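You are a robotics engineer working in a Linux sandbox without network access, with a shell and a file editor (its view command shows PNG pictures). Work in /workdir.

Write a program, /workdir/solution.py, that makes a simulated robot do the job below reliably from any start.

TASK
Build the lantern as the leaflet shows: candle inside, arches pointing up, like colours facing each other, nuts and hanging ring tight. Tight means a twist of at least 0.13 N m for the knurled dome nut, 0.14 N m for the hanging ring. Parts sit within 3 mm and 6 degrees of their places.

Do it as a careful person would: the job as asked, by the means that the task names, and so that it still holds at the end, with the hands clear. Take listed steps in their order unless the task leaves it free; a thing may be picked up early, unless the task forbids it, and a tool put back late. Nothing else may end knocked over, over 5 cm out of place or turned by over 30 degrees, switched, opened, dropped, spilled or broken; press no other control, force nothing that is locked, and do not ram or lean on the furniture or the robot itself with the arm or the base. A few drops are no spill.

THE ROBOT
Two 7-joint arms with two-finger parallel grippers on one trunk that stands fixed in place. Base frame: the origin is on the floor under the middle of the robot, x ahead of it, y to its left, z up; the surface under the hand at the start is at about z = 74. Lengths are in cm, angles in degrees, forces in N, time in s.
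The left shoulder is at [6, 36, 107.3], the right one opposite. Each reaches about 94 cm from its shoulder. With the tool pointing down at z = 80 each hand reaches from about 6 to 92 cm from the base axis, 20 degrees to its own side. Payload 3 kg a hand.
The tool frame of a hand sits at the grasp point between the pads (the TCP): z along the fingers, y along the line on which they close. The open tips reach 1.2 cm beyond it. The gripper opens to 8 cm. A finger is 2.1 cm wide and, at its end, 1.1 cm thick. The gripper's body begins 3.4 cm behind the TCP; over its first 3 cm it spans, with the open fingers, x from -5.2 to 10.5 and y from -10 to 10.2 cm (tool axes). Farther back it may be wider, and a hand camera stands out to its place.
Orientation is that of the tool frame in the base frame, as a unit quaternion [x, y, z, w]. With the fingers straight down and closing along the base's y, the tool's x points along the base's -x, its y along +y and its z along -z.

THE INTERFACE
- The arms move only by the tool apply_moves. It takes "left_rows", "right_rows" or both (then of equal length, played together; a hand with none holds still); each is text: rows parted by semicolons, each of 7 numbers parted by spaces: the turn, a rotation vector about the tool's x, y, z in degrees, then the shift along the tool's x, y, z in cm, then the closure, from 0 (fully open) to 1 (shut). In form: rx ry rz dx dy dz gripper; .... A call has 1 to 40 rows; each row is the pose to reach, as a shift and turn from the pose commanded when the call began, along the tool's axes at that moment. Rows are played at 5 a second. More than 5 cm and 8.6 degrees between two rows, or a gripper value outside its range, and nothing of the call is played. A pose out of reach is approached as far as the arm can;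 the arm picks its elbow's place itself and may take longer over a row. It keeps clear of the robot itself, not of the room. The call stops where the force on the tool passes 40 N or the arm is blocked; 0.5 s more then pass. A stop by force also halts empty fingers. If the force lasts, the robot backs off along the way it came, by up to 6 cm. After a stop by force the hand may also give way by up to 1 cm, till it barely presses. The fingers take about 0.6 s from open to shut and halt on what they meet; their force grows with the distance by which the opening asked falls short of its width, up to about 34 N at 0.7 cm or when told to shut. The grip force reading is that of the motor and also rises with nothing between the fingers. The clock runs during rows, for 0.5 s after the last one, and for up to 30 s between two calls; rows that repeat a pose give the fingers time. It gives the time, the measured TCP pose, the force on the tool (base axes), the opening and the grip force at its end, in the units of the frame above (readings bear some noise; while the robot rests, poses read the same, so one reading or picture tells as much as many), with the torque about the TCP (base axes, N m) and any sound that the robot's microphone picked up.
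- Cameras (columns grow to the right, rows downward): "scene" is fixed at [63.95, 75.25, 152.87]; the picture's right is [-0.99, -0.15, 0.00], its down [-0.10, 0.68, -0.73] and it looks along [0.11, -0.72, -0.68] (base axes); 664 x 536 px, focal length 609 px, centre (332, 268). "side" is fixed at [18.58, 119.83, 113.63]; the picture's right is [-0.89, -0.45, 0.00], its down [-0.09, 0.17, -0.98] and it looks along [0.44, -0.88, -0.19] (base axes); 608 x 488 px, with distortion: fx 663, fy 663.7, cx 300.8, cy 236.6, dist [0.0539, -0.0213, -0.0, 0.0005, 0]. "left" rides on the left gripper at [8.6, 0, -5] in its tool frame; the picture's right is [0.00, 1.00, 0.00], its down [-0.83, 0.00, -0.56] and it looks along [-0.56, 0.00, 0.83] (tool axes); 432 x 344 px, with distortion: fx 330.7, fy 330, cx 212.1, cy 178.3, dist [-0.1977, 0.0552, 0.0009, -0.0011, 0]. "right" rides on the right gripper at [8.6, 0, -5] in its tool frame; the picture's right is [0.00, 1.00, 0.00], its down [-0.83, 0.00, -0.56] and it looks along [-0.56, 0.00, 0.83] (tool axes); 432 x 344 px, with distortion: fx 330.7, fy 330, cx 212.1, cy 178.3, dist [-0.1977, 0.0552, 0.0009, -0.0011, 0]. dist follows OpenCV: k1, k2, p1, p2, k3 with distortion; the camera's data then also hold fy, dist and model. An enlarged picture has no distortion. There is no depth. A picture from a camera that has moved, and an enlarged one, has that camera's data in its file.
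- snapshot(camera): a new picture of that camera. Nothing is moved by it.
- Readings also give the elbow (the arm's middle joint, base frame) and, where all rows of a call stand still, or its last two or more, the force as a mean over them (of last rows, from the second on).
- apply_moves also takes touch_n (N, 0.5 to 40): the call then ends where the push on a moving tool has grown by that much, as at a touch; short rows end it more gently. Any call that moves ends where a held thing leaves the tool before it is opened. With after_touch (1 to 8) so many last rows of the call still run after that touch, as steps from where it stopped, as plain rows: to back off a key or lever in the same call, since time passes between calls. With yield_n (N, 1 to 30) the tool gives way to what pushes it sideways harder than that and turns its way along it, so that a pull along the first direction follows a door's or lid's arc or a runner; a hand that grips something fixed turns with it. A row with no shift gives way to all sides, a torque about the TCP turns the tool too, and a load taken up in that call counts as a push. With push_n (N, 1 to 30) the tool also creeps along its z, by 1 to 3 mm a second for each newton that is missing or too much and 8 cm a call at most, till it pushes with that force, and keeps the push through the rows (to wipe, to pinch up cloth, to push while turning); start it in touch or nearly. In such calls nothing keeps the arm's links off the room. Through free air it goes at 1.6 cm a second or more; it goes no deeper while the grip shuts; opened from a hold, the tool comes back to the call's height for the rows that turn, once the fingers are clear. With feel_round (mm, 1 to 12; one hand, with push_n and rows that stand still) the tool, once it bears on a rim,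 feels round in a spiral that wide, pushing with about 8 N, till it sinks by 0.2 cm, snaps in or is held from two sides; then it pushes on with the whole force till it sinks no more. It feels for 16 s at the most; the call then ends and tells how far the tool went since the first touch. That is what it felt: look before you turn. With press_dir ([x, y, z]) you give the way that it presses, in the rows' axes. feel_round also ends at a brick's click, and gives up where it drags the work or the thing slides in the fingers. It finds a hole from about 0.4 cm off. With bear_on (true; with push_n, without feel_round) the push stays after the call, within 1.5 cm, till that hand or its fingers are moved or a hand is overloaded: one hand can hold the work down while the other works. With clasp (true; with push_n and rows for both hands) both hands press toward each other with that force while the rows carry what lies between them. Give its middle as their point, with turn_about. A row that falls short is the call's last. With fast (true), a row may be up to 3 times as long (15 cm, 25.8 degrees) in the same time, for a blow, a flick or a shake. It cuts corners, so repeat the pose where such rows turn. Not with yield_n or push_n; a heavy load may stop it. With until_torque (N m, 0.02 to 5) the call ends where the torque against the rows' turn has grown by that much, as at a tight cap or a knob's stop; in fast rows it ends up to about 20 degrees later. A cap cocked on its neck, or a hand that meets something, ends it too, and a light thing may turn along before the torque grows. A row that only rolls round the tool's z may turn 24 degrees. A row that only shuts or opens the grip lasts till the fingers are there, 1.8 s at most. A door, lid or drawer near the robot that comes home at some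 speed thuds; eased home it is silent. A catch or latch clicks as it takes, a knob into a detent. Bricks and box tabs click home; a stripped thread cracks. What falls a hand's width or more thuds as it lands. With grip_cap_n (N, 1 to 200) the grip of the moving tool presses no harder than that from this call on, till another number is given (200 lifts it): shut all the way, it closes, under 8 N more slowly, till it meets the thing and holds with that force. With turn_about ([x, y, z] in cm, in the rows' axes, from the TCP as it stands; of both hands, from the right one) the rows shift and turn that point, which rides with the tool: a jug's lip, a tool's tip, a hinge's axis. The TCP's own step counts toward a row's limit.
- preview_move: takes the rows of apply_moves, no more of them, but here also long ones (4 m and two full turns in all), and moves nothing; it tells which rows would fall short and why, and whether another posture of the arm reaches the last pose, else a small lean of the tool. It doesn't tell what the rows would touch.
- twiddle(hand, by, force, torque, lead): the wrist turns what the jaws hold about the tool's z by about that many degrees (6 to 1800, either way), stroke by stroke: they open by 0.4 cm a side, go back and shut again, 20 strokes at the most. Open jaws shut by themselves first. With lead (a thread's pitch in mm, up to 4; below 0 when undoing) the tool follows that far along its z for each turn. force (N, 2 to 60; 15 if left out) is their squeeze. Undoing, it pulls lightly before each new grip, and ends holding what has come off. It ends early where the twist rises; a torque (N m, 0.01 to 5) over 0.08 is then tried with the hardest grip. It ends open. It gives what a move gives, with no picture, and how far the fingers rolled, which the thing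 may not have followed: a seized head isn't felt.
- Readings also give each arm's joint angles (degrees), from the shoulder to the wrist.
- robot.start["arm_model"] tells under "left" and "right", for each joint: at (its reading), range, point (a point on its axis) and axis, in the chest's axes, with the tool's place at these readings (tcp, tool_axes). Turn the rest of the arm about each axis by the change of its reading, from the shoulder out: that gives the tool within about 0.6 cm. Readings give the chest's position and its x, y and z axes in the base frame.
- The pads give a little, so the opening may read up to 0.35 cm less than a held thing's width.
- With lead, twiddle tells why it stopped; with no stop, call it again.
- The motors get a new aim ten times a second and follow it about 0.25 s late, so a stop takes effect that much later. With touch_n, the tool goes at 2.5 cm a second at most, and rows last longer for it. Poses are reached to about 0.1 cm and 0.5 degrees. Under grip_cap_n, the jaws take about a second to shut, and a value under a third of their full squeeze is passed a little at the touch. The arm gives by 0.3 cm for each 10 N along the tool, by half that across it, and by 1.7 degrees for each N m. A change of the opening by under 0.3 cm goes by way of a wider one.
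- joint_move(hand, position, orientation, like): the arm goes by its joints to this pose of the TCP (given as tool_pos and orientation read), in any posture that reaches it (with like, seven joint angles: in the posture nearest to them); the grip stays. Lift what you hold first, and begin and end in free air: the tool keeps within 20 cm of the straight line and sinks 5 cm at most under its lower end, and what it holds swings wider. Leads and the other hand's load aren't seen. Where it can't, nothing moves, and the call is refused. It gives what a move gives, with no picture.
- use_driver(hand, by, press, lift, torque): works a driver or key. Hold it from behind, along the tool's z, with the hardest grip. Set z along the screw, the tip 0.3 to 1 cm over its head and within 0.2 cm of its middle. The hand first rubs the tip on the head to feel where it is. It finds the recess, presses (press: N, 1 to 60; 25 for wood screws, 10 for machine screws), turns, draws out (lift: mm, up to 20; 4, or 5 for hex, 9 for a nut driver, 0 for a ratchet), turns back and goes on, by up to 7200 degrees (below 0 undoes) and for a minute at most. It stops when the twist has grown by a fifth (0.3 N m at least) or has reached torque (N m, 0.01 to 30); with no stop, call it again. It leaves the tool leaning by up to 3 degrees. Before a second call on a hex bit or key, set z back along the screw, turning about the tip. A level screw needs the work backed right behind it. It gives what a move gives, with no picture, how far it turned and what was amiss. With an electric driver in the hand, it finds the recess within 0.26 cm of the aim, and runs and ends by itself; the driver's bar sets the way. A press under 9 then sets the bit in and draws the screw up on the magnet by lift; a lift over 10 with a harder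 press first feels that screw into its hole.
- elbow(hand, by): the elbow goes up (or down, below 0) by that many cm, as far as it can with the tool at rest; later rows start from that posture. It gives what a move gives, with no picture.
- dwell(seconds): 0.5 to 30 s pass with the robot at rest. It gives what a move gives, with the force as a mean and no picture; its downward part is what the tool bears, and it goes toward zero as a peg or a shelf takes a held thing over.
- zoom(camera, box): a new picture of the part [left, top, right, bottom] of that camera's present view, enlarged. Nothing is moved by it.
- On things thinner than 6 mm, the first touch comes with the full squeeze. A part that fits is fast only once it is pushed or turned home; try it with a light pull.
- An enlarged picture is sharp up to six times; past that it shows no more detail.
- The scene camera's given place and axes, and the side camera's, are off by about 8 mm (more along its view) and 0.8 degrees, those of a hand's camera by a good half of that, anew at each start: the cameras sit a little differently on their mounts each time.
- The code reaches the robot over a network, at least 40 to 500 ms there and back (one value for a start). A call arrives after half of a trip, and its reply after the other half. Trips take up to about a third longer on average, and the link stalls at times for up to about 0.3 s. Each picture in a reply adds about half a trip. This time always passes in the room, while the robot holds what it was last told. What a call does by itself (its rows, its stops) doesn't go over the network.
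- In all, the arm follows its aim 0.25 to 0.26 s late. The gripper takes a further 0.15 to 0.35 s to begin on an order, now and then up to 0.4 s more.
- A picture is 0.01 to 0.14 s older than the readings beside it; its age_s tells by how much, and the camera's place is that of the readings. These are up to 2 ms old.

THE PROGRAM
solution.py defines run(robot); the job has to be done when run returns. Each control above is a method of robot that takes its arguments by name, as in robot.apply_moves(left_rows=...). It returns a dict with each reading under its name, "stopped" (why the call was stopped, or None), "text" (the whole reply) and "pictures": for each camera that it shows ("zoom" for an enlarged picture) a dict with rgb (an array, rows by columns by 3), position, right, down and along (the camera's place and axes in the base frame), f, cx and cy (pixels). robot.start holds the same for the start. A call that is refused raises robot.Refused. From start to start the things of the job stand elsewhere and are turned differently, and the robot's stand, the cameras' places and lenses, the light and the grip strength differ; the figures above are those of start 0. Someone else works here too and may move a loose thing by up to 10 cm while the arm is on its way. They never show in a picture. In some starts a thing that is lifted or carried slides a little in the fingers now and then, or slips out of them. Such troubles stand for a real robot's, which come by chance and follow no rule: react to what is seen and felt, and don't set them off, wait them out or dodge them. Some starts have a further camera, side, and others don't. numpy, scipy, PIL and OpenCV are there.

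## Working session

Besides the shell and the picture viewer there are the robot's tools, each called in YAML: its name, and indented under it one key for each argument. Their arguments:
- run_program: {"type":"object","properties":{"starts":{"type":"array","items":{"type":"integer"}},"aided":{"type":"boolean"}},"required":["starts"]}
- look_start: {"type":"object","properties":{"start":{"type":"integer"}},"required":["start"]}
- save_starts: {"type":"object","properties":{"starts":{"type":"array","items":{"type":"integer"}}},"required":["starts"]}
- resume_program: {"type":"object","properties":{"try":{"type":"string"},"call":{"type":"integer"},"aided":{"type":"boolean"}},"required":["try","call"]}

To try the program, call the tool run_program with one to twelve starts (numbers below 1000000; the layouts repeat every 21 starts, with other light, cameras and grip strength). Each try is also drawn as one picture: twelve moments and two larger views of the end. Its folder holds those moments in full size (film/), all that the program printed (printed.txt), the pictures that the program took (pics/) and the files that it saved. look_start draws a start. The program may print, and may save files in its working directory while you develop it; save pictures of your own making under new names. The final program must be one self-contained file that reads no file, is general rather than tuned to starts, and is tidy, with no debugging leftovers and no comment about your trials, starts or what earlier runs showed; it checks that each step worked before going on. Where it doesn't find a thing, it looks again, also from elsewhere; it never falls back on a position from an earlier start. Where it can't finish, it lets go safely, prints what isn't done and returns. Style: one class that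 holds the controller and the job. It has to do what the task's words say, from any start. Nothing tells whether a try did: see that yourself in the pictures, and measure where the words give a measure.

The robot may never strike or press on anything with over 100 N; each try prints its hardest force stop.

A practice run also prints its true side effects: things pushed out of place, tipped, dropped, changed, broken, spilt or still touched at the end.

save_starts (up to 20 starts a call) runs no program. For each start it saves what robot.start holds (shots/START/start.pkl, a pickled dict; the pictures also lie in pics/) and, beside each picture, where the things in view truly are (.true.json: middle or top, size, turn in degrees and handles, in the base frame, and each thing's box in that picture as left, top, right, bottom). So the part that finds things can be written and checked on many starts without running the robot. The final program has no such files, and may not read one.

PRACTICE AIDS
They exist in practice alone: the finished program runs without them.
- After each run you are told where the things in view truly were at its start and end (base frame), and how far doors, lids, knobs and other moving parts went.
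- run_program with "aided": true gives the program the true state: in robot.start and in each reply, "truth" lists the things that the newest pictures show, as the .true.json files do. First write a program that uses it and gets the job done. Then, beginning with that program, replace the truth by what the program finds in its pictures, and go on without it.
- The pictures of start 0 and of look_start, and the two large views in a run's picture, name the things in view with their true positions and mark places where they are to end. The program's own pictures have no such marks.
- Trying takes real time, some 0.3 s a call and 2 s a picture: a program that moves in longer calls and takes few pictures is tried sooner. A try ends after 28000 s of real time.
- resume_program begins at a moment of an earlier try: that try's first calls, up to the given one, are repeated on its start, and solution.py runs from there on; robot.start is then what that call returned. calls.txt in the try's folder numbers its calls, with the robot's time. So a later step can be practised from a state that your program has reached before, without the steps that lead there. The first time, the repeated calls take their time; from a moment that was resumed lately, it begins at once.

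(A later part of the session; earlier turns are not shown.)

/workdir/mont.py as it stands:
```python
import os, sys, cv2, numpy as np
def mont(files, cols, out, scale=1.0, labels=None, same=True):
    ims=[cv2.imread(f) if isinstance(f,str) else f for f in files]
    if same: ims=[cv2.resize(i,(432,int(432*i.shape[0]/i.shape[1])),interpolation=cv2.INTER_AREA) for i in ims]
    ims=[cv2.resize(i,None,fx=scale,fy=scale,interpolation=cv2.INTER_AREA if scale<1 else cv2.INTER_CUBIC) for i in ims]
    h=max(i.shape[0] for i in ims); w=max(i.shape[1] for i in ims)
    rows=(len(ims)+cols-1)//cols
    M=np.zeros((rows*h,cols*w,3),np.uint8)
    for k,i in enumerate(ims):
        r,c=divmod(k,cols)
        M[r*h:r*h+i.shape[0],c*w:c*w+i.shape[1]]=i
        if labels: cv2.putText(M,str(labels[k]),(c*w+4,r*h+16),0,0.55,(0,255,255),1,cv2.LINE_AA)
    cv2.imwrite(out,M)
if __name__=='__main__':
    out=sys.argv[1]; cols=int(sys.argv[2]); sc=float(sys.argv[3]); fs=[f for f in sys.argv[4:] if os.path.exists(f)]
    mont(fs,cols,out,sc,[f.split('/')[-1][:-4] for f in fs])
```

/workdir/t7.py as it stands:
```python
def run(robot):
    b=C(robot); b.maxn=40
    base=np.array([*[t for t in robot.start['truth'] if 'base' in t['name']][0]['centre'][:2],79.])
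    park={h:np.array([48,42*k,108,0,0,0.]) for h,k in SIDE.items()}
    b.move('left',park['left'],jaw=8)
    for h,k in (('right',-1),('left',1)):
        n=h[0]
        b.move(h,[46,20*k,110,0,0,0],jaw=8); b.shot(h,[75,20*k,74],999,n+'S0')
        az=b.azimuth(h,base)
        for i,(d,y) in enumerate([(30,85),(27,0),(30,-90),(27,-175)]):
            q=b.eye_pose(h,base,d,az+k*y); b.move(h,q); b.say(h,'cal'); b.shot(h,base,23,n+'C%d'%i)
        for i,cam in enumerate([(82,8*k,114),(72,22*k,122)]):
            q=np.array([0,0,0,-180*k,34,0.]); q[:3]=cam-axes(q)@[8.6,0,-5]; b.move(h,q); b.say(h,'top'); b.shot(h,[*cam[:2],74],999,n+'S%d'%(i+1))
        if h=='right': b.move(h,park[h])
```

run_program:
  starts: [0,1,2,3]
  aided: true

```text
start 0: the program ran to its end; ended at 52 s after 31 calls; force stops 0; side effects: none; picture: runs/018_start0/film.png
truly, at the start (base frame, cm): lantern base middle [70.5, 2.1, 80.6], turned -77.0 degrees; grooved pillar middle [78.7, -13.7, 80.6], turned -92.0 degrees; grooved pillar middle [78.5, -18.9, 80.6], turned -92.0 degrees; grooved pillar middle [78.3, -24.1, 80.6], turned -92.0 degrees; grooved pillar middle [78.2, -29.3, 80.6], turned -92.0 degrees; red glazed panel middle [82.4, 37.8, 80.0], turned -24.0 degrees; green glazed panel middle [78.6, 29.0, 80.0], turned -24.0 degrees; red glazed panel middle [80.5, 33.4, 80.0], turned -24.0 degrees; green glazed panel middle [76.7, 24.6, 80.0], turned -24.0 degrees; candle cup middle [63.9, 14.1, 75.0], turned -67.0 degrees; candle middle [81.4, 9.0, 76.5], turned -107.0 degrees; lantern roof middle [64.1, -33.3, 76.5], turned -90.0 degrees; knurled dome nut middle [61.0, -12.8, 75.0], turned -84.0 degrees; knurled dome nut middle [71.8, -24.6, 75.0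], turned -87.0 degrees; knurled dome nut middle [65.4, -10.2, 75.0], turned -55.0 degrees; knurled dome nut middle [64.2, -21.6, 75.0], turned -118.0 degrees
truly, at the end (base frame, cm): lantern base middle [70.5, 2.1, 80.6], turned -77.0 degrees; grooved pillar middle [78.7, -13.7, 80.6], turned -92.0 degrees; grooved pillar middle [78.5, -18.9, 80.6], turned -92.0 degrees; grooved pillar middle [78.3, -24.1, 80.6], turned -92.0 degrees; grooved pillar middle [78.2, -29.3, 80.6], turned -92.0 degrees; red glazed panel middle [82.4, 37.8, 80.0], turned -24.0 degrees; green glazed panel middle [78.6, 29.0, 80.0], turned -24.0 degrees; red glazed panel middle [80.5, 33.4, 80.0], turned -24.0 degrees; green glazed panel middle [76.7, 24.6, 80.0], turned -24.0 degrees; candle cup middle [63.9, 14.1, 75.0], turned -67.0 degrees; candle middle [81.4, 9.0, 76.5], turned -107.0 degrees; lantern roof middle [64.1, -33.3, 76.5], turned -90.0 degrees; knurled dome nut middle [61.0, -12.8, 75.0], turned -84.0 degrees; knurled dome nut middle [71.8, -24.6, 75.0], turned -87.0 degrees; knurled dome nut middle [65.4, -10.2, 75.0], turned -55.0 degrees; knurled dome nut middle [64.2, -21.6, 75.0], turned -118.0 degrees
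cal      t8 [ 65.82   8.91  98.86 -54.26  -0.26  -0.25] F [-0.8, -1.0, -1.5] T [-0.05, 0.01, -0.03] w 8.02 0.0 right joints allow a turn about the tool's z of: [30.0, -320.0]
cal      t11 [64.89 -1.24 96.39 30.74 -0.17  0.19] F [-0.1, 0.6, -0.9] T [0.01, 0.0, -0.06] w 8.02 0.1 right joints allow a turn about the tool's z of: [120.0, -240.0]
cal      t15 [ 74.66  -4.98  99.05 120.82  -0.1    0.06] F [0.1, 1.2, 0.0] T [-0.02, 0.01, -0.03] w 8.02 0.0 right joints allow a turn about the tool's z of: [220.0, -130.0]
cal      t18 [ 74.34   3.65  97.14 205.73   7.07   4.09] F [0.4, -0.8, -0.4] T [0.08, 0.03, 0.03] w 8.02 0.0 right joints allow a turn about the tool's z of: [290.0, -50.0]
top      t21 [ 77.46  -7.98 105.03 180.12  34.08   0.15] F [0.1, 0.0, 0.7] T [0.0, -0.02, 0.03] w 8.02 0.1 right joints allow a turn about the tool's z of: [300.0, -90.0]
top      t23 [ 67.67 -21.93 112.97 180.24  33.97   0.19] F [-0.6, 1.4, -0.3] T [0.0, 0.01, 0.03] w 8.02 0.1 right joints allow a turn about the tool's z of: [320.0, -50.0]
cal      t35 [66.01 -4.78 98.84 57.49 -0.26 -0.01] F [0.1, 0.2, 0.7] T [-0.03, -0.01, -0.03] w 7.99 0.2 left joints allow a turn about the tool's z of: [320.0, -30.0]
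cal      t39 [ 64.74   5.14  96.44 -28.02   0.08  -0.14] F [-0.1, -0.9, 0.2] T [0.0, -0.03, 0.0] w 7.99 0.0 left joints allow a turn about the tool's z of: [240.0, -120.0]
cal      t42 [  74.26    9.43   98.85 -117.74   -0.22    0.14] F [0.4, -1.2, -0.1] T [0.02, -0.01, 0.02] w 7.99 0.1 left joints allow a turn about the tool's z of: [130.0, -220.0]
cal      t46 [  75.4     0.22   96.8  -202.73    3.35   -1.96] F [0.4, -0.5, 0.6] T [0.01, -0.02, 0.02] w 7.99 0.0 left joints allow a turn about the tool's z of: [50.0, -290.0]
top      t49 [  77.63    7.99  105.2  -180.     33.97    0.23] F [0.3, 0.2, -0.8] T [0.02, -0.02, 0.01] w 7.99 0.1 left joints allow a turn about the tool's z of: [90.0, -300.0]
top      t51 [  67.54   22.13  113.2  -180.     34.08   -0.12] F [0.3, 0.2, -0.2] T [0.04, -0.01, 0.02] w 7.99 0.0 left joints allow a turn about the tool's z of: [50.0, -320.0]

start 1: the program ran to its end; ended at 49 s after 31 calls; force stops 0; side effects: none; picture: runs/018_start1/film.png
truly, at the start (base frame, cm): lantern base middle [77.4, 2.1, 80.6], turned -65.0 degrees; grooved pillar middle [80.9, -13.5, 80.6], turned -59.0 degrees; grooved pillar middle [83.6, -17.9, 80.6], turned -59.0 degrees; grooved pillar middle [86.3, -22.3, 80.6], turned -59.0 degrees; grooved pillar middle [89.0, -26.8, 80.6], turned -59.0 degrees; red glazed panel middle [78.8, 39.3, 80.0], turned -20.0 degrees; green glazed panel middle [75.5, 30.3, 80.0], turned -20.0 degrees; red glazed panel middle [77.1, 34.8, 80.0], turned -20.0 degrees; green glazed panel middle [73.9, 25.8, 80.0], turned -20.0 degrees; candle cup middle [63.6, 16.0, 75.0], turned -118.0 degrees; candle middle [62.6, 2.7, 76.5], turned -98.0 degrees; lantern roof middle [66.7, -29.1, 76.5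], turned -89.0 degrees; knurled dome nut middle [65.2, -5.4, 75.0], turned -68.0 degrees; knurled dome nut middle [57.2, -8.1, 75.0], turned -75.0 degrees; knurled dome nut middle [64.3, -9.5, 75.0], turned -75.0 degrees; knurled dome nut middle [59.1, -14.3, 75.0], turned -98.0 degrees
truly, at the end (base frame, cm): lantern base middle [77.4, 2.1, 80.6], turned -65.0 degrees; grooved pillar middle [80.9, -13.5, 80.6], turned -59.0 degrees; grooved pillar middle [83.6, -17.9, 80.6], turned -59.0 degrees; grooved pillar middle [86.3, -22.3, 80.6], turned -59.0 degrees; grooved pillar middle [89.0, -26.8, 80.6], turned -59.0 degrees; red glazed panel middle [78.8, 39.3, 80.0], turned -20.0 degrees; green glazed panel middle [75.5, 30.3, 80.0], turned -20.0 degrees; red glazed panel middle [77.1, 34.8, 80.0], turned -20.0 degrees; green glazed panel middle [73.9, 25.8, 80.0], turned -20.0 degrees; candle cup middle [63.6, 16.0, 75.0], turned -118.0 degrees; candle middle [62.6, 2.7, 76.5], turned -98.0 degrees; lantern roof middle [66.7, -29.1, 76.5], turned -89.0 degrees; knurled dome nut middle [65.2, -5.4, 75.0], turned -68.0 degrees; knurled dome nut middle [57.2, -8.1, 75.0], turned -75.0 degrees; knurled dome nut middle [64.3, -9.5, 75.0], turned -75.0 degrees; knurled dome nut middle [59.1, -14.3, 75.0], turned -98.0 degrees
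cal      t6 [ 71.86   8.04  98.89 -57.13   3.19   1.79] F [-0.3, -0.8, 0.2] T [0.03, 0.04, -0.01] w 8.0 0.0 right joints allow a turn about the tool's z of: [30.0, -310.0]
cal      t10 [71.6  -0.98 96.44 28.35 -0.06  0.22] F [0.1, 0.0, -0.6] T [0.02, -0.02, 0.0] w 8.0 0.2 right joints allow a turn about the tool's z of: [120.0, -230.0]
cal      t13 [ 78.86  -6.48  98.68 118.49   7.19   4.  ] F [-0.8, -0.3, 0.0] T [0.0, 0.03, 0.04] w 8.0 0.0 right joints allow a turn about the tool's z of: [220.0, -130.0]
cal      t16 [ 79.03   2.27  97.6  203.19  14.08   7.47] F [0.1, -0.1, 0.4] T [0.03, 0.0, 0.0] w 8.0 0.0 right joints allow a turn about the tool's z of: [300.0, -50.0]
top      t18 [ 77.74  -8.09 105.05 179.76  33.97  -0.07] F [-0.3, 0.3, -0.3] T [-0.01, -0.01, 0.01] w 8.0 0.1 right joints allow a turn about the tool's z of: [300.0, -90.0]
top      t21 [ 67.59 -21.84 113.06 180.12  34.08   0.04] F [-0.1, 0.7, -0.4] T [0.0, -0.06, -0.01] w 8.0 0.1 right joints allow a turn about the tool's z of: [320.0, -50.0]
cal      t33 [71.93 -4.39 98.69 59.49  3.48 -1.71] F [-0.2, 0.4, -0.3] T [-0.02, 0.02, 0.02] w 7.97 0.1 left joints allow a turn about the tool's z of: [320.0, -30.0]
cal      t37 [ 71.56   4.82  96.4  -25.18  -0.06   0.25] F [-0.5, 0.7, 0.8] T [0.01, 0.01, -0.01] w 7.97 0.0 left joints allow a turn about the tool's z of: [230.0, -120.0]
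cal      t40 [  79.62    9.93   98.88 -115.58    3.6    -2.06] F [0.4, 0.0, -0.5] T [0.0, 0.02, 0.0] w 7.97 0.2 left joints allow a turn about the tool's z of: [130.0, -210.0]
cal      t44 [  80.12    1.34   97.3  -200.38   10.86   -5.1 ] F [-0.1, -0.5, -1.1] T [0.0, -0.03, 0.01] w 7.97 0.1 left joints allow a turn about the tool's z of: [50.0, -290.0]
top      t46 [  77.71    7.89  105.03 -180.24   33.94   -0.07] F [0.4, -0.1, -0.5] T [-0.01, 0.01, 0.0] w 7.97 0.0 left joints allow a turn about the tool's z of: [90.0, -300.0]
top      t48 [  67.88   21.98  112.9  -180.24   33.97   -0.19] F [0.3, 0.9, -0.4] T [0.04, 0.01, 0.01] w 7.97 0.1 left joints allow a turn about the tool's z of: [50.0, -320.0]

start 2: the program ran to its end; ended at 43 s after 31 calls; force stops 0; side effects: none; picture: runs/018_start2/film.png
truly, at the start (base frame, cm): lantern base middle [70.5, -0.7, 80.6], turned -102.0 degrees; grooved pillar middle [83.7, -20.3, 80.6], turned -65.0 degrees; grooved pillar middle [85.9, -25.0, 80.6], turned -65.0 degrees; grooved pillar middle [88.2, -29.7, 80.6], turned -65.0 degrees; grooved pillar middle [90.4, -34.4, 80.6], turned -65.0 degrees; red glazed panel middle [68.1, 37.5, 80.0], turned 33.0 degrees; green glazed panel middle [73.2, 29.4, 80.0], turned 33.0 degrees; red glazed panel middle [70.6, 33.4, 80.0], turned 33.0 degrees; green glazed panel middle [75.8, 25.3, 80.0], turned 33.0 degrees; candle cup middle [67.7, 14.0, 75.0], turned -85.0 degrees; candle middle [74.7, 16.9, 76.5], turned -64.0 degrees; lantern roof middle [66.5, -29.3, 76.5], turned -76.0 degrees; knurled dome nut middle [60.9, -4.7, 75.0], turned -107.0 degrees; knurled dome nut middle [59.1, -11.4, 75.0], turned -119.0 degrees; knurled dome nut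 middle [63.6, -14.3, 75.0], turned -59.0 degrees; knurled dome nut middle [60.9, -18.6, 75.0], turned -106.0 degrees
truly, at the end (base frame, cm): lantern base middle [70.5, -0.7, 80.6], turned -102.0 degrees; grooved pillar middle [83.7, -20.3, 80.6], turned -65.0 degrees; grooved pillar middle [85.9, -25.0, 80.6], turned -65.0 degrees; grooved pillar middle [88.2, -29.7, 80.6], turned -65.0 degrees; grooved pillar middle [90.4, -34.4, 80.6], turned -65.0 degrees; red glazed panel middle [68.1, 37.5, 80.0], turned 33.0 degrees; green glazed panel middle [73.2, 29.4, 80.0], turned 33.0 degrees; red glazed panel middle [70.6, 33.4, 80.0], turned 33.0 degrees; green glazed panel middle [75.8, 25.3, 80.0], turned 33.0 degrees; candle cup middle [67.7, 14.0, 75.0], turned -85.0 degrees; candle middle [74.7, 16.9, 76.5], turned -64.0 degrees; lantern roof middle [66.5, -29.3, 76.5], turned -76.0 degrees; knurled dome nut middle [60.9, -4.7, 75.0], turned -107.0 degrees; knurled dome nut middle [59.1, -11.4, 75.0], turned -119.0 degrees; knurled dome nut middle [63.6, -14.3, 75.0], turned -59.0 degrees; knurled dome nut middle [60.9, -18.6, 75.0], turned -106.0 degrees
cal      t6 [ 65.63   6.12  98.79 -56.31  -0.22  -0.4 ] F [-0.5, 0.1, 0.9] T [0.01, -0.01, 0.06] w 8.0 0.0 right joints allow a turn about the tool's z of: [30.0, -320.0]
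cal      t9 [64.67 -3.92 96.47 29.07  0.22  0.06] F [-0.4, -0.5, 0.9] T [-0.01, 0.0, 0.05] w 8.0 0.1 right joints allow a turn about the tool's z of: [120.0, -240.0]
cal      t12 [ 74.36  -7.99  98.99 118.92   0.    -0.  ] F [-0.1, -0.3, 0.0] T [-0.02, -0.04, -0.02] w 8.0 0.0 right joints allow a turn about the tool's z of: [220.0, -130.0]
cal      t15 [ 75.37   1.25  96.74 203.68   3.58   1.92] F [-0.6, -0.4, -0.5] T [-0.06, -0.03, -0.02] w 8.0 0.2 right joints allow a turn about the tool's z of: [300.0, -50.0]
top      t17 [ 77.56  -8.06 105.03 180.12  33.94   0.27] F [0.4, 0.4, 0.6] T [-0.01, -0.02, 0.0] w 8.0 0.0 right joints allow a turn about the tool's z of: [300.0, -90.0]
top      t19 [ 67.77 -22.11 113.04 180.    33.83   0.23] F [-0.2, -0.4, -0.1] T [-0.04, 0.0, 0.0] w 8.0 0.0 right joints allow a turn about the tool's z of: [320.0, -50.0]
cal      t30 [65.88 -7.41 98.93 55.54  0.05 -0.1 ] F [0.7, 0.2, -0.2] T [-0.01, 0.03, 0.04] w 7.98 0.0 left joints allow a turn about the tool's z of: [320.0, -30.0]
cal      t33 [ 64.88   2.68  96.38 -29.66  -0.17  -0.19] F [0.2, -0.1, 0.3] T [0.01, -0.01, -0.04] w 7.98 0.1 left joints allow a turn about the tool's z of: [240.0, -120.0]
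cal      t36 [  74.51    6.4    98.98 -119.84    0.      0.  ] F [0.1, 0.3, 1.0] T [-0.02, 0.0, 0.04] w 7.98 0.0 left joints allow a turn about the tool's z of: [130.0, -220.0]
cal      t39 [  75.41   -2.86   96.82 -204.73    3.31   -2.02] F [0.2, -1.1, 0.0] T [0.05, 0.0, -0.02] w 7.98 0.1 left joints allow a turn about the tool's z of: [50.0, -290.0]
top      t41 [  77.63    8.03  105.08 -179.88   33.97   -0.08] F [-0.3, -0.1, -0.3] T [-0.01, 0.03, -0.01] w 7.98 0.1 left joints allow a turn about the tool's z of: [90.0, -300.0]
top      t43 [  67.74   22.13  112.88 -180.     33.97   -0.35] F [0.7, -0.6, -0.4] T [0.01, -0.03, -0.01] w 7.98 0.1 left joints allow a turn about the tool's z of: [50.0, -320.0]

start 3: the program ran to its end; ended at 44 s after 31 calls; force stops 0; side effects: none; picture: runs/018_start3/film.png
truly, at the start (base frame, cm): lantern base middle [73.3, 1.6, 80.6], turned -88.0 degrees; grooved pillar middle [89.0, -20.2, 80.6], turned -125.0 degrees; grooved pillar middle [86.0, -24.5, 80.6], turned -125.0 degrees; grooved pillar middle [83.0, -28.7, 80.6], turned -125.0 degrees; grooved pillar middle [80.0, -33.0, 80.6], turned -125.0 degrees; red glazed panel middle [81.8, 34.5, 80.0], turned 6.0 degrees; green glazed panel middle [82.8, 25.0, 80.0], turned 6.0 degrees; red glazed panel middle [82.3, 29.7, 80.0], turned 6.0 degrees; green glazed panel middle [83.4, 20.2, 80.0], turned 6.0 degrees; candle cup middle [60.5, 2.0, 75.0], turned -116.0 degrees; candle middle [82.6, 10.7, 76.5], turned -107.0 degrees; lantern roof middle [62.8, -32.8, 76.5], turned -105.0 degrees; knurled dome nut middle [75.0, -12.0, 75.0], turned -102.0 degrees; knurled dome nut middle [57.1, -16.2, 75.0], turned -101.0 degrees; knurled dome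 nut middle [80.7, -8.4, 75.0], turned -115.0 degrees; knurled dome nut middle [68.8, -20.8, 75.0], turned -61.0 degrees
truly, at the end (base frame, cm): lantern base middle [73.3, 1.6, 80.6], turned -88.0 degrees; grooved pillar middle [89.0, -20.2, 80.6], turned -125.0 degrees; grooved pillar middle [86.0, -24.5, 80.6], turned -125.0 degrees; grooved pillar middle [83.0, -28.7, 80.6], turned -125.0 degrees; grooved pillar middle [80.0, -33.0, 80.6], turned -125.0 degrees; red glazed panel middle [81.8, 34.5, 80.0], turned 6.0 degrees; green glazed panel middle [82.8, 25.0, 80.0], turned 6.0 degrees; red glazed panel middle [82.3, 29.7, 80.0], turned 6.0 degrees; green glazed panel middle [83.4, 20.2, 80.0], turned 6.0 degrees; candle cup middle [60.5, 2.0, 75.0], turned -116.0 degrees; candle middle [82.6, 10.7, 76.5], turned -107.0 degrees; lantern roof middle [62.8, -32.8, 76.5], turned -105.0 degrees; knurled dome nut middle [75.0, -12.0, 75.0], turned -102.0 degrees; knurled dome nut middle [57.1, -16.2, 75.0], turned -101.0 degrees; knurled dome nut middle [80.7, -8.4, 75.0], turned -115.0 degrees; knurled dome nut middle [68.8, -20.8, 75.0], turned -61.0 degrees
cal      t7 [ 68.52   8.21  99.05 -55.69  -0.1    0.31] F [0.4, 0.1, -0.7] T [0.0, -0.04, -0.01] w 7.99 0.1 right joints allow a turn about the tool's z of: [30.0, -320.0]
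cal      t11 [67.65 -1.42 96.31 29.07  0.06 -0.22] F [-0.5, -0.7, -0.2] T [-0.05, -0.01, -0.02] w 7.99 0.0 right joints allow a turn about the tool's z of: [120.0, -230.0]
cal      t14 [ 77.22  -5.5   98.92 119.07  -0.3    0.17] F [0.3, 0.4, -0.2] T [-0.01, 0.0, 0.0] w 7.99 0.1 right joints allow a turn about the tool's z of: [210.0, -130.0]
cal      t17 [ 76.04   2.56  97.44 204.27  10.48   5.89] F [-0.3, -0.5, -0.7] T [0.02, -0.03, -0.01] w 7.99 0.0 right joints allow a turn about the tool's z of: [300.0, -50.0]
top      t19 [ 77.68  -7.99 105.17 180.    33.94   0.12] F [0.2, -0.4, 0.6] T [-0.01, 0.02, 0.0] w 7.99 0.0 right joints allow a turn about the tool's z of: [300.0, -90.0]
top      t21 [ 67.69 -22.2  113.09 180.12  33.97   0.27] F [-0.1, 0.8, 0.6] T [-0.04, 0.03, -0.06] w 7.99 0.1 right joints allow a turn about the tool's z of: [320.0, -50.0]
cal      t31 [68.98 -5.1  99.05 58.15 -0.24 -0.27] F [0.9, -1.0, 1.0] T [0.0, -0.01, -0.03] w 8.02 0.1 left joints allow a turn about the tool's z of: [320.0, -20.0]
cal      t34 [ 67.46   4.55  96.34 -27.18   0.08  -0.14] F [0.8, 0.4, -0.4] T [0.02, -0.01, 0.01] w 8.02 0.0 left joints allow a turn about the tool's z of: [240.0, -110.0]
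cal      t37 [  77.18    8.88   98.82 -117.33   -0.1    -0.06] F [0.0, 0.1, 0.7] T [0.03, -0.01, -0.01] w 8.02 0.1 left joints allow a turn about the tool's z of: [130.0, -210.0]
cal      t40 [  77.14    0.33   97.18 -202.3     7.25   -3.53] F [-0.3, 0.1, 0.3] T [0.01, 0.01, 0.03] w 8.02 0.0 left joints allow a turn about the tool's z of: [50.0, -290.0]
top      t42 [  77.57    8.15  104.96 -179.76   33.97   -0.05] F [0.5, 1.0, -0.5] T [0.02, -0.03, 0.01] w 8.02 0.0 left joints allow a turn about the tool's z of: [90.0, -250.0]
top      t44 [  67.68   21.82  113.11 -180.     34.08   -0.12] F [1.0, -1.8, -0.2] T [0.07, 0.0, 0.06] w 8.02 0.0 left joints allow a turn about the tool's z of: [80.0, -270.0]
```

```bash
cd /workdir; ls runs | tail -4; cd runs/*_start3 && cut -c1-200 printed.txt; python3 ../../mont.py ../../v/a.png 4 0.9 rS0.png rS1.png rS2.png rC0.png lS0.png lS1.png lS2.png lC3.png
```

```text
018_start0
018_start1
018_start2
018_start3
cal      t7 [ 68.52   8.21  99.05 -55.69  -0.1    0.31] F [0.4, 0.1, -0.7] T [0.0, -0.04, -0.01] w 7.99 0.1 right joints allow a turn about the tool's z of: [30.0, -320.0]
cal      t11 [67.65 -1.42 96.31 29.07  0.06 -0.22] F [-0.5, -0.7, -0.2] T [-0.05, -0.01, -0.02] w 7.99 0.0 right joints allow a turn about the tool's z of: [120.0, -230.0]
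cal      t14 [ 77.22  -5.5   98.92 119.07  -0.3    0.17] F [0.3, 0.4, -0.2] T [-0.01, 0.0, 0.0] w 7.99 0.1 right joints allow a turn about the tool's z of: [210.0, -130.0]
cal      t17 [ 76.04   2.56  97.44 204.27  10.48   5.89] F [-0.3, -0.5, -0.7] T [0.02, -0.03, -0.01] w 7.99 0.0 right joints allow a turn about the tool's z of: [300.0, -50.0]
top      t19 [ 77.68  -7.99 105.17 180.    33.94   0.12] F [0.2, -0.4, 0.6] T [-0.01, 0.02, 0.0] w 7.99 0.0 right joints allow a turn about the tool's z of: [300.0, -90.0]
top      t21 [ 67.69 -22.2  113.09 180.12  33.97   0.27] F [-0.1, 0.8, 0.6] T [-0.04, 0.03, -0.06] w 7.99 0.1 right joints allow a turn about the tool's z of: [320.0, -50.0]
cal      t31 [68.98 -5.1  99.05 58.15 -0.24 -0.27] F [0.9, -1.0, 1.0] T [0.0, -0.01, -0.03] w 8.02 0.1 left joints allow a turn about the tool's z of: [320.0, -20.0]
cal      t34 [ 67.46   4.55  96.34 -27.18   0.08  -0.14] F [0.8, 0.4, -0.4] T [0.02, -0.01, 0.01] w 8.02 0.0 left joints allow a turn about the tool's z of: [240.0, -110.0]
cal      t37 [  77.18    8.88   98.82 -117.33   -0.1    -0.06] F [0.0, 0.1, 0.7] T [0.03, -0.01, -0.01] w 8.02 0.1 left joints allow a turn about the tool's z of: [130.0, -210.0]
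cal      t40 [  77.14    0.33   97.18 -202.3     7.25   -3.53] F [-0.3, 0.1, 0.3] T [0.01, 0.01, 0.03] w 8.02 0.0 left joints allow a turn about the tool's z of: [50.0, -290.0]
top      t42 [  77.57    8.15  104.96 -179.76   33.97   -0.05] F [0.5, 1.0, -0.5] T [0.02, -0.03, 0.01] w 8.02 0.0 left joints allow a turn about the tool's z of: [90.0, -250.0]
top      t44 [  67.68   21.82  113.11 -180.     34.08   -0.12] F [1.0, -1.8, -0.2] T [0.07, 0.0, 0.06] w 8.02 0.0 left joints allow a turn about the tool's z of: [80.0, -270.0]
```

View /workdir/v/a.png

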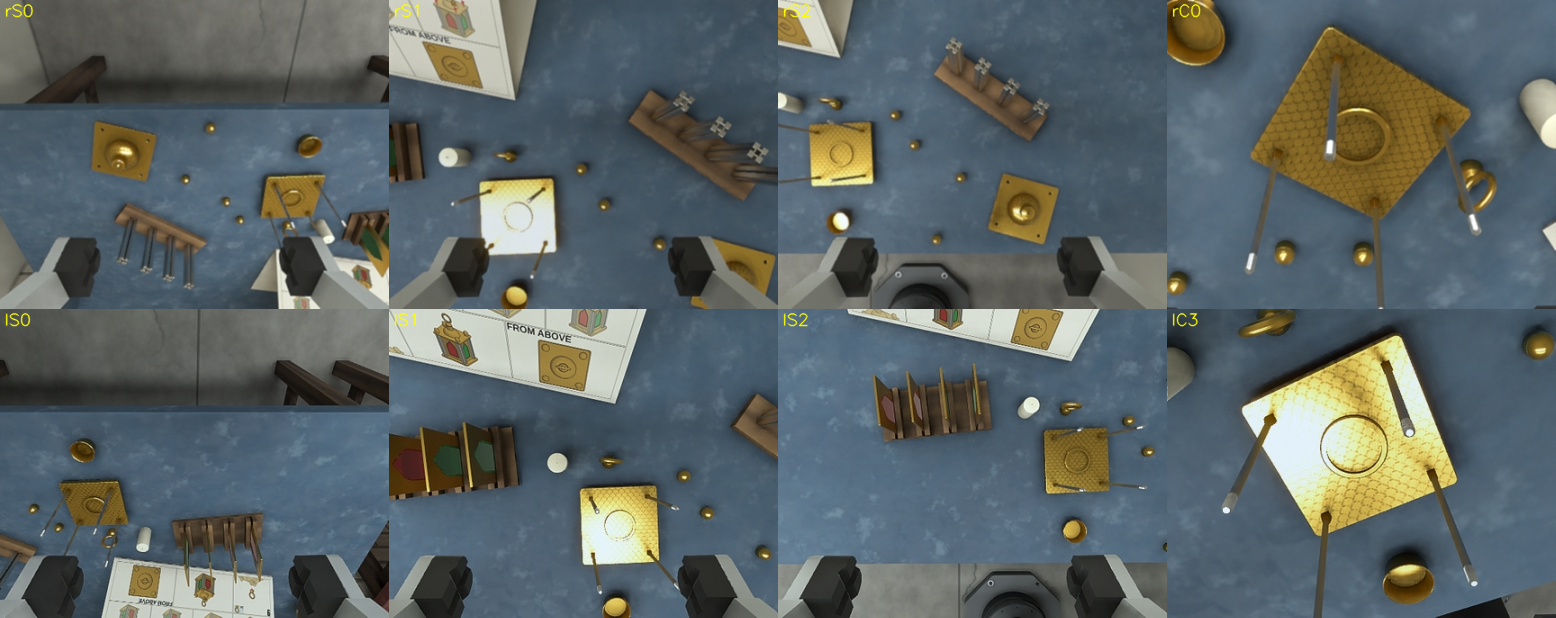

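```bash
cd /workdir && python3 - <<'E'
import json,glob
for d in sorted(glob.glob('runs/018_*')):
    T={}
    for f in glob.glob(d+'/[lr][SC]*.json'):
        j=json.load(open(f))
        for t in j['truth'] or []:
            if not any(k in t['name'] for k in ('nut','pillar','glazed','candle','lantern')): T[t['name']]=(t['centre'],t['size'],t['yaw'],t['foot_top_z'])
    print(d,T)
print({k:v for k,v in j.items() if k!='truth'})
E
```

```text
runs/018_start0 {}
runs/018_start1 {}
runs/018_start2 {}
runs/018_start3 {}
{'position': [81.45, -13.04, 103.88], 'right': [-0.875, -0.4841, 0.0039], 'down': [-0.3978, 0.7235, 0.5643], 'along': [-0.276, 0.4922, -0.8256], 'f': 535.1, 'cx': 214.8, 'cy': 183.7, 'age_s': 0.047, 'pose': [77.22, -5.5, 98.92, 119.07471991361156, -0.296305326331434, 0.17427703068449782], 'hand': 'right'}
```

```bash
cd /workdir && sed -i "s/b.say(h,'cal'); //; s/b.say(h,'top'); //; s/\[46,20\*k,110,0,0,0\]/[55,18*k,112,0,0,0]/" t7.py && cat core.py t7.py > solution.py
```

```text
(no output)
```

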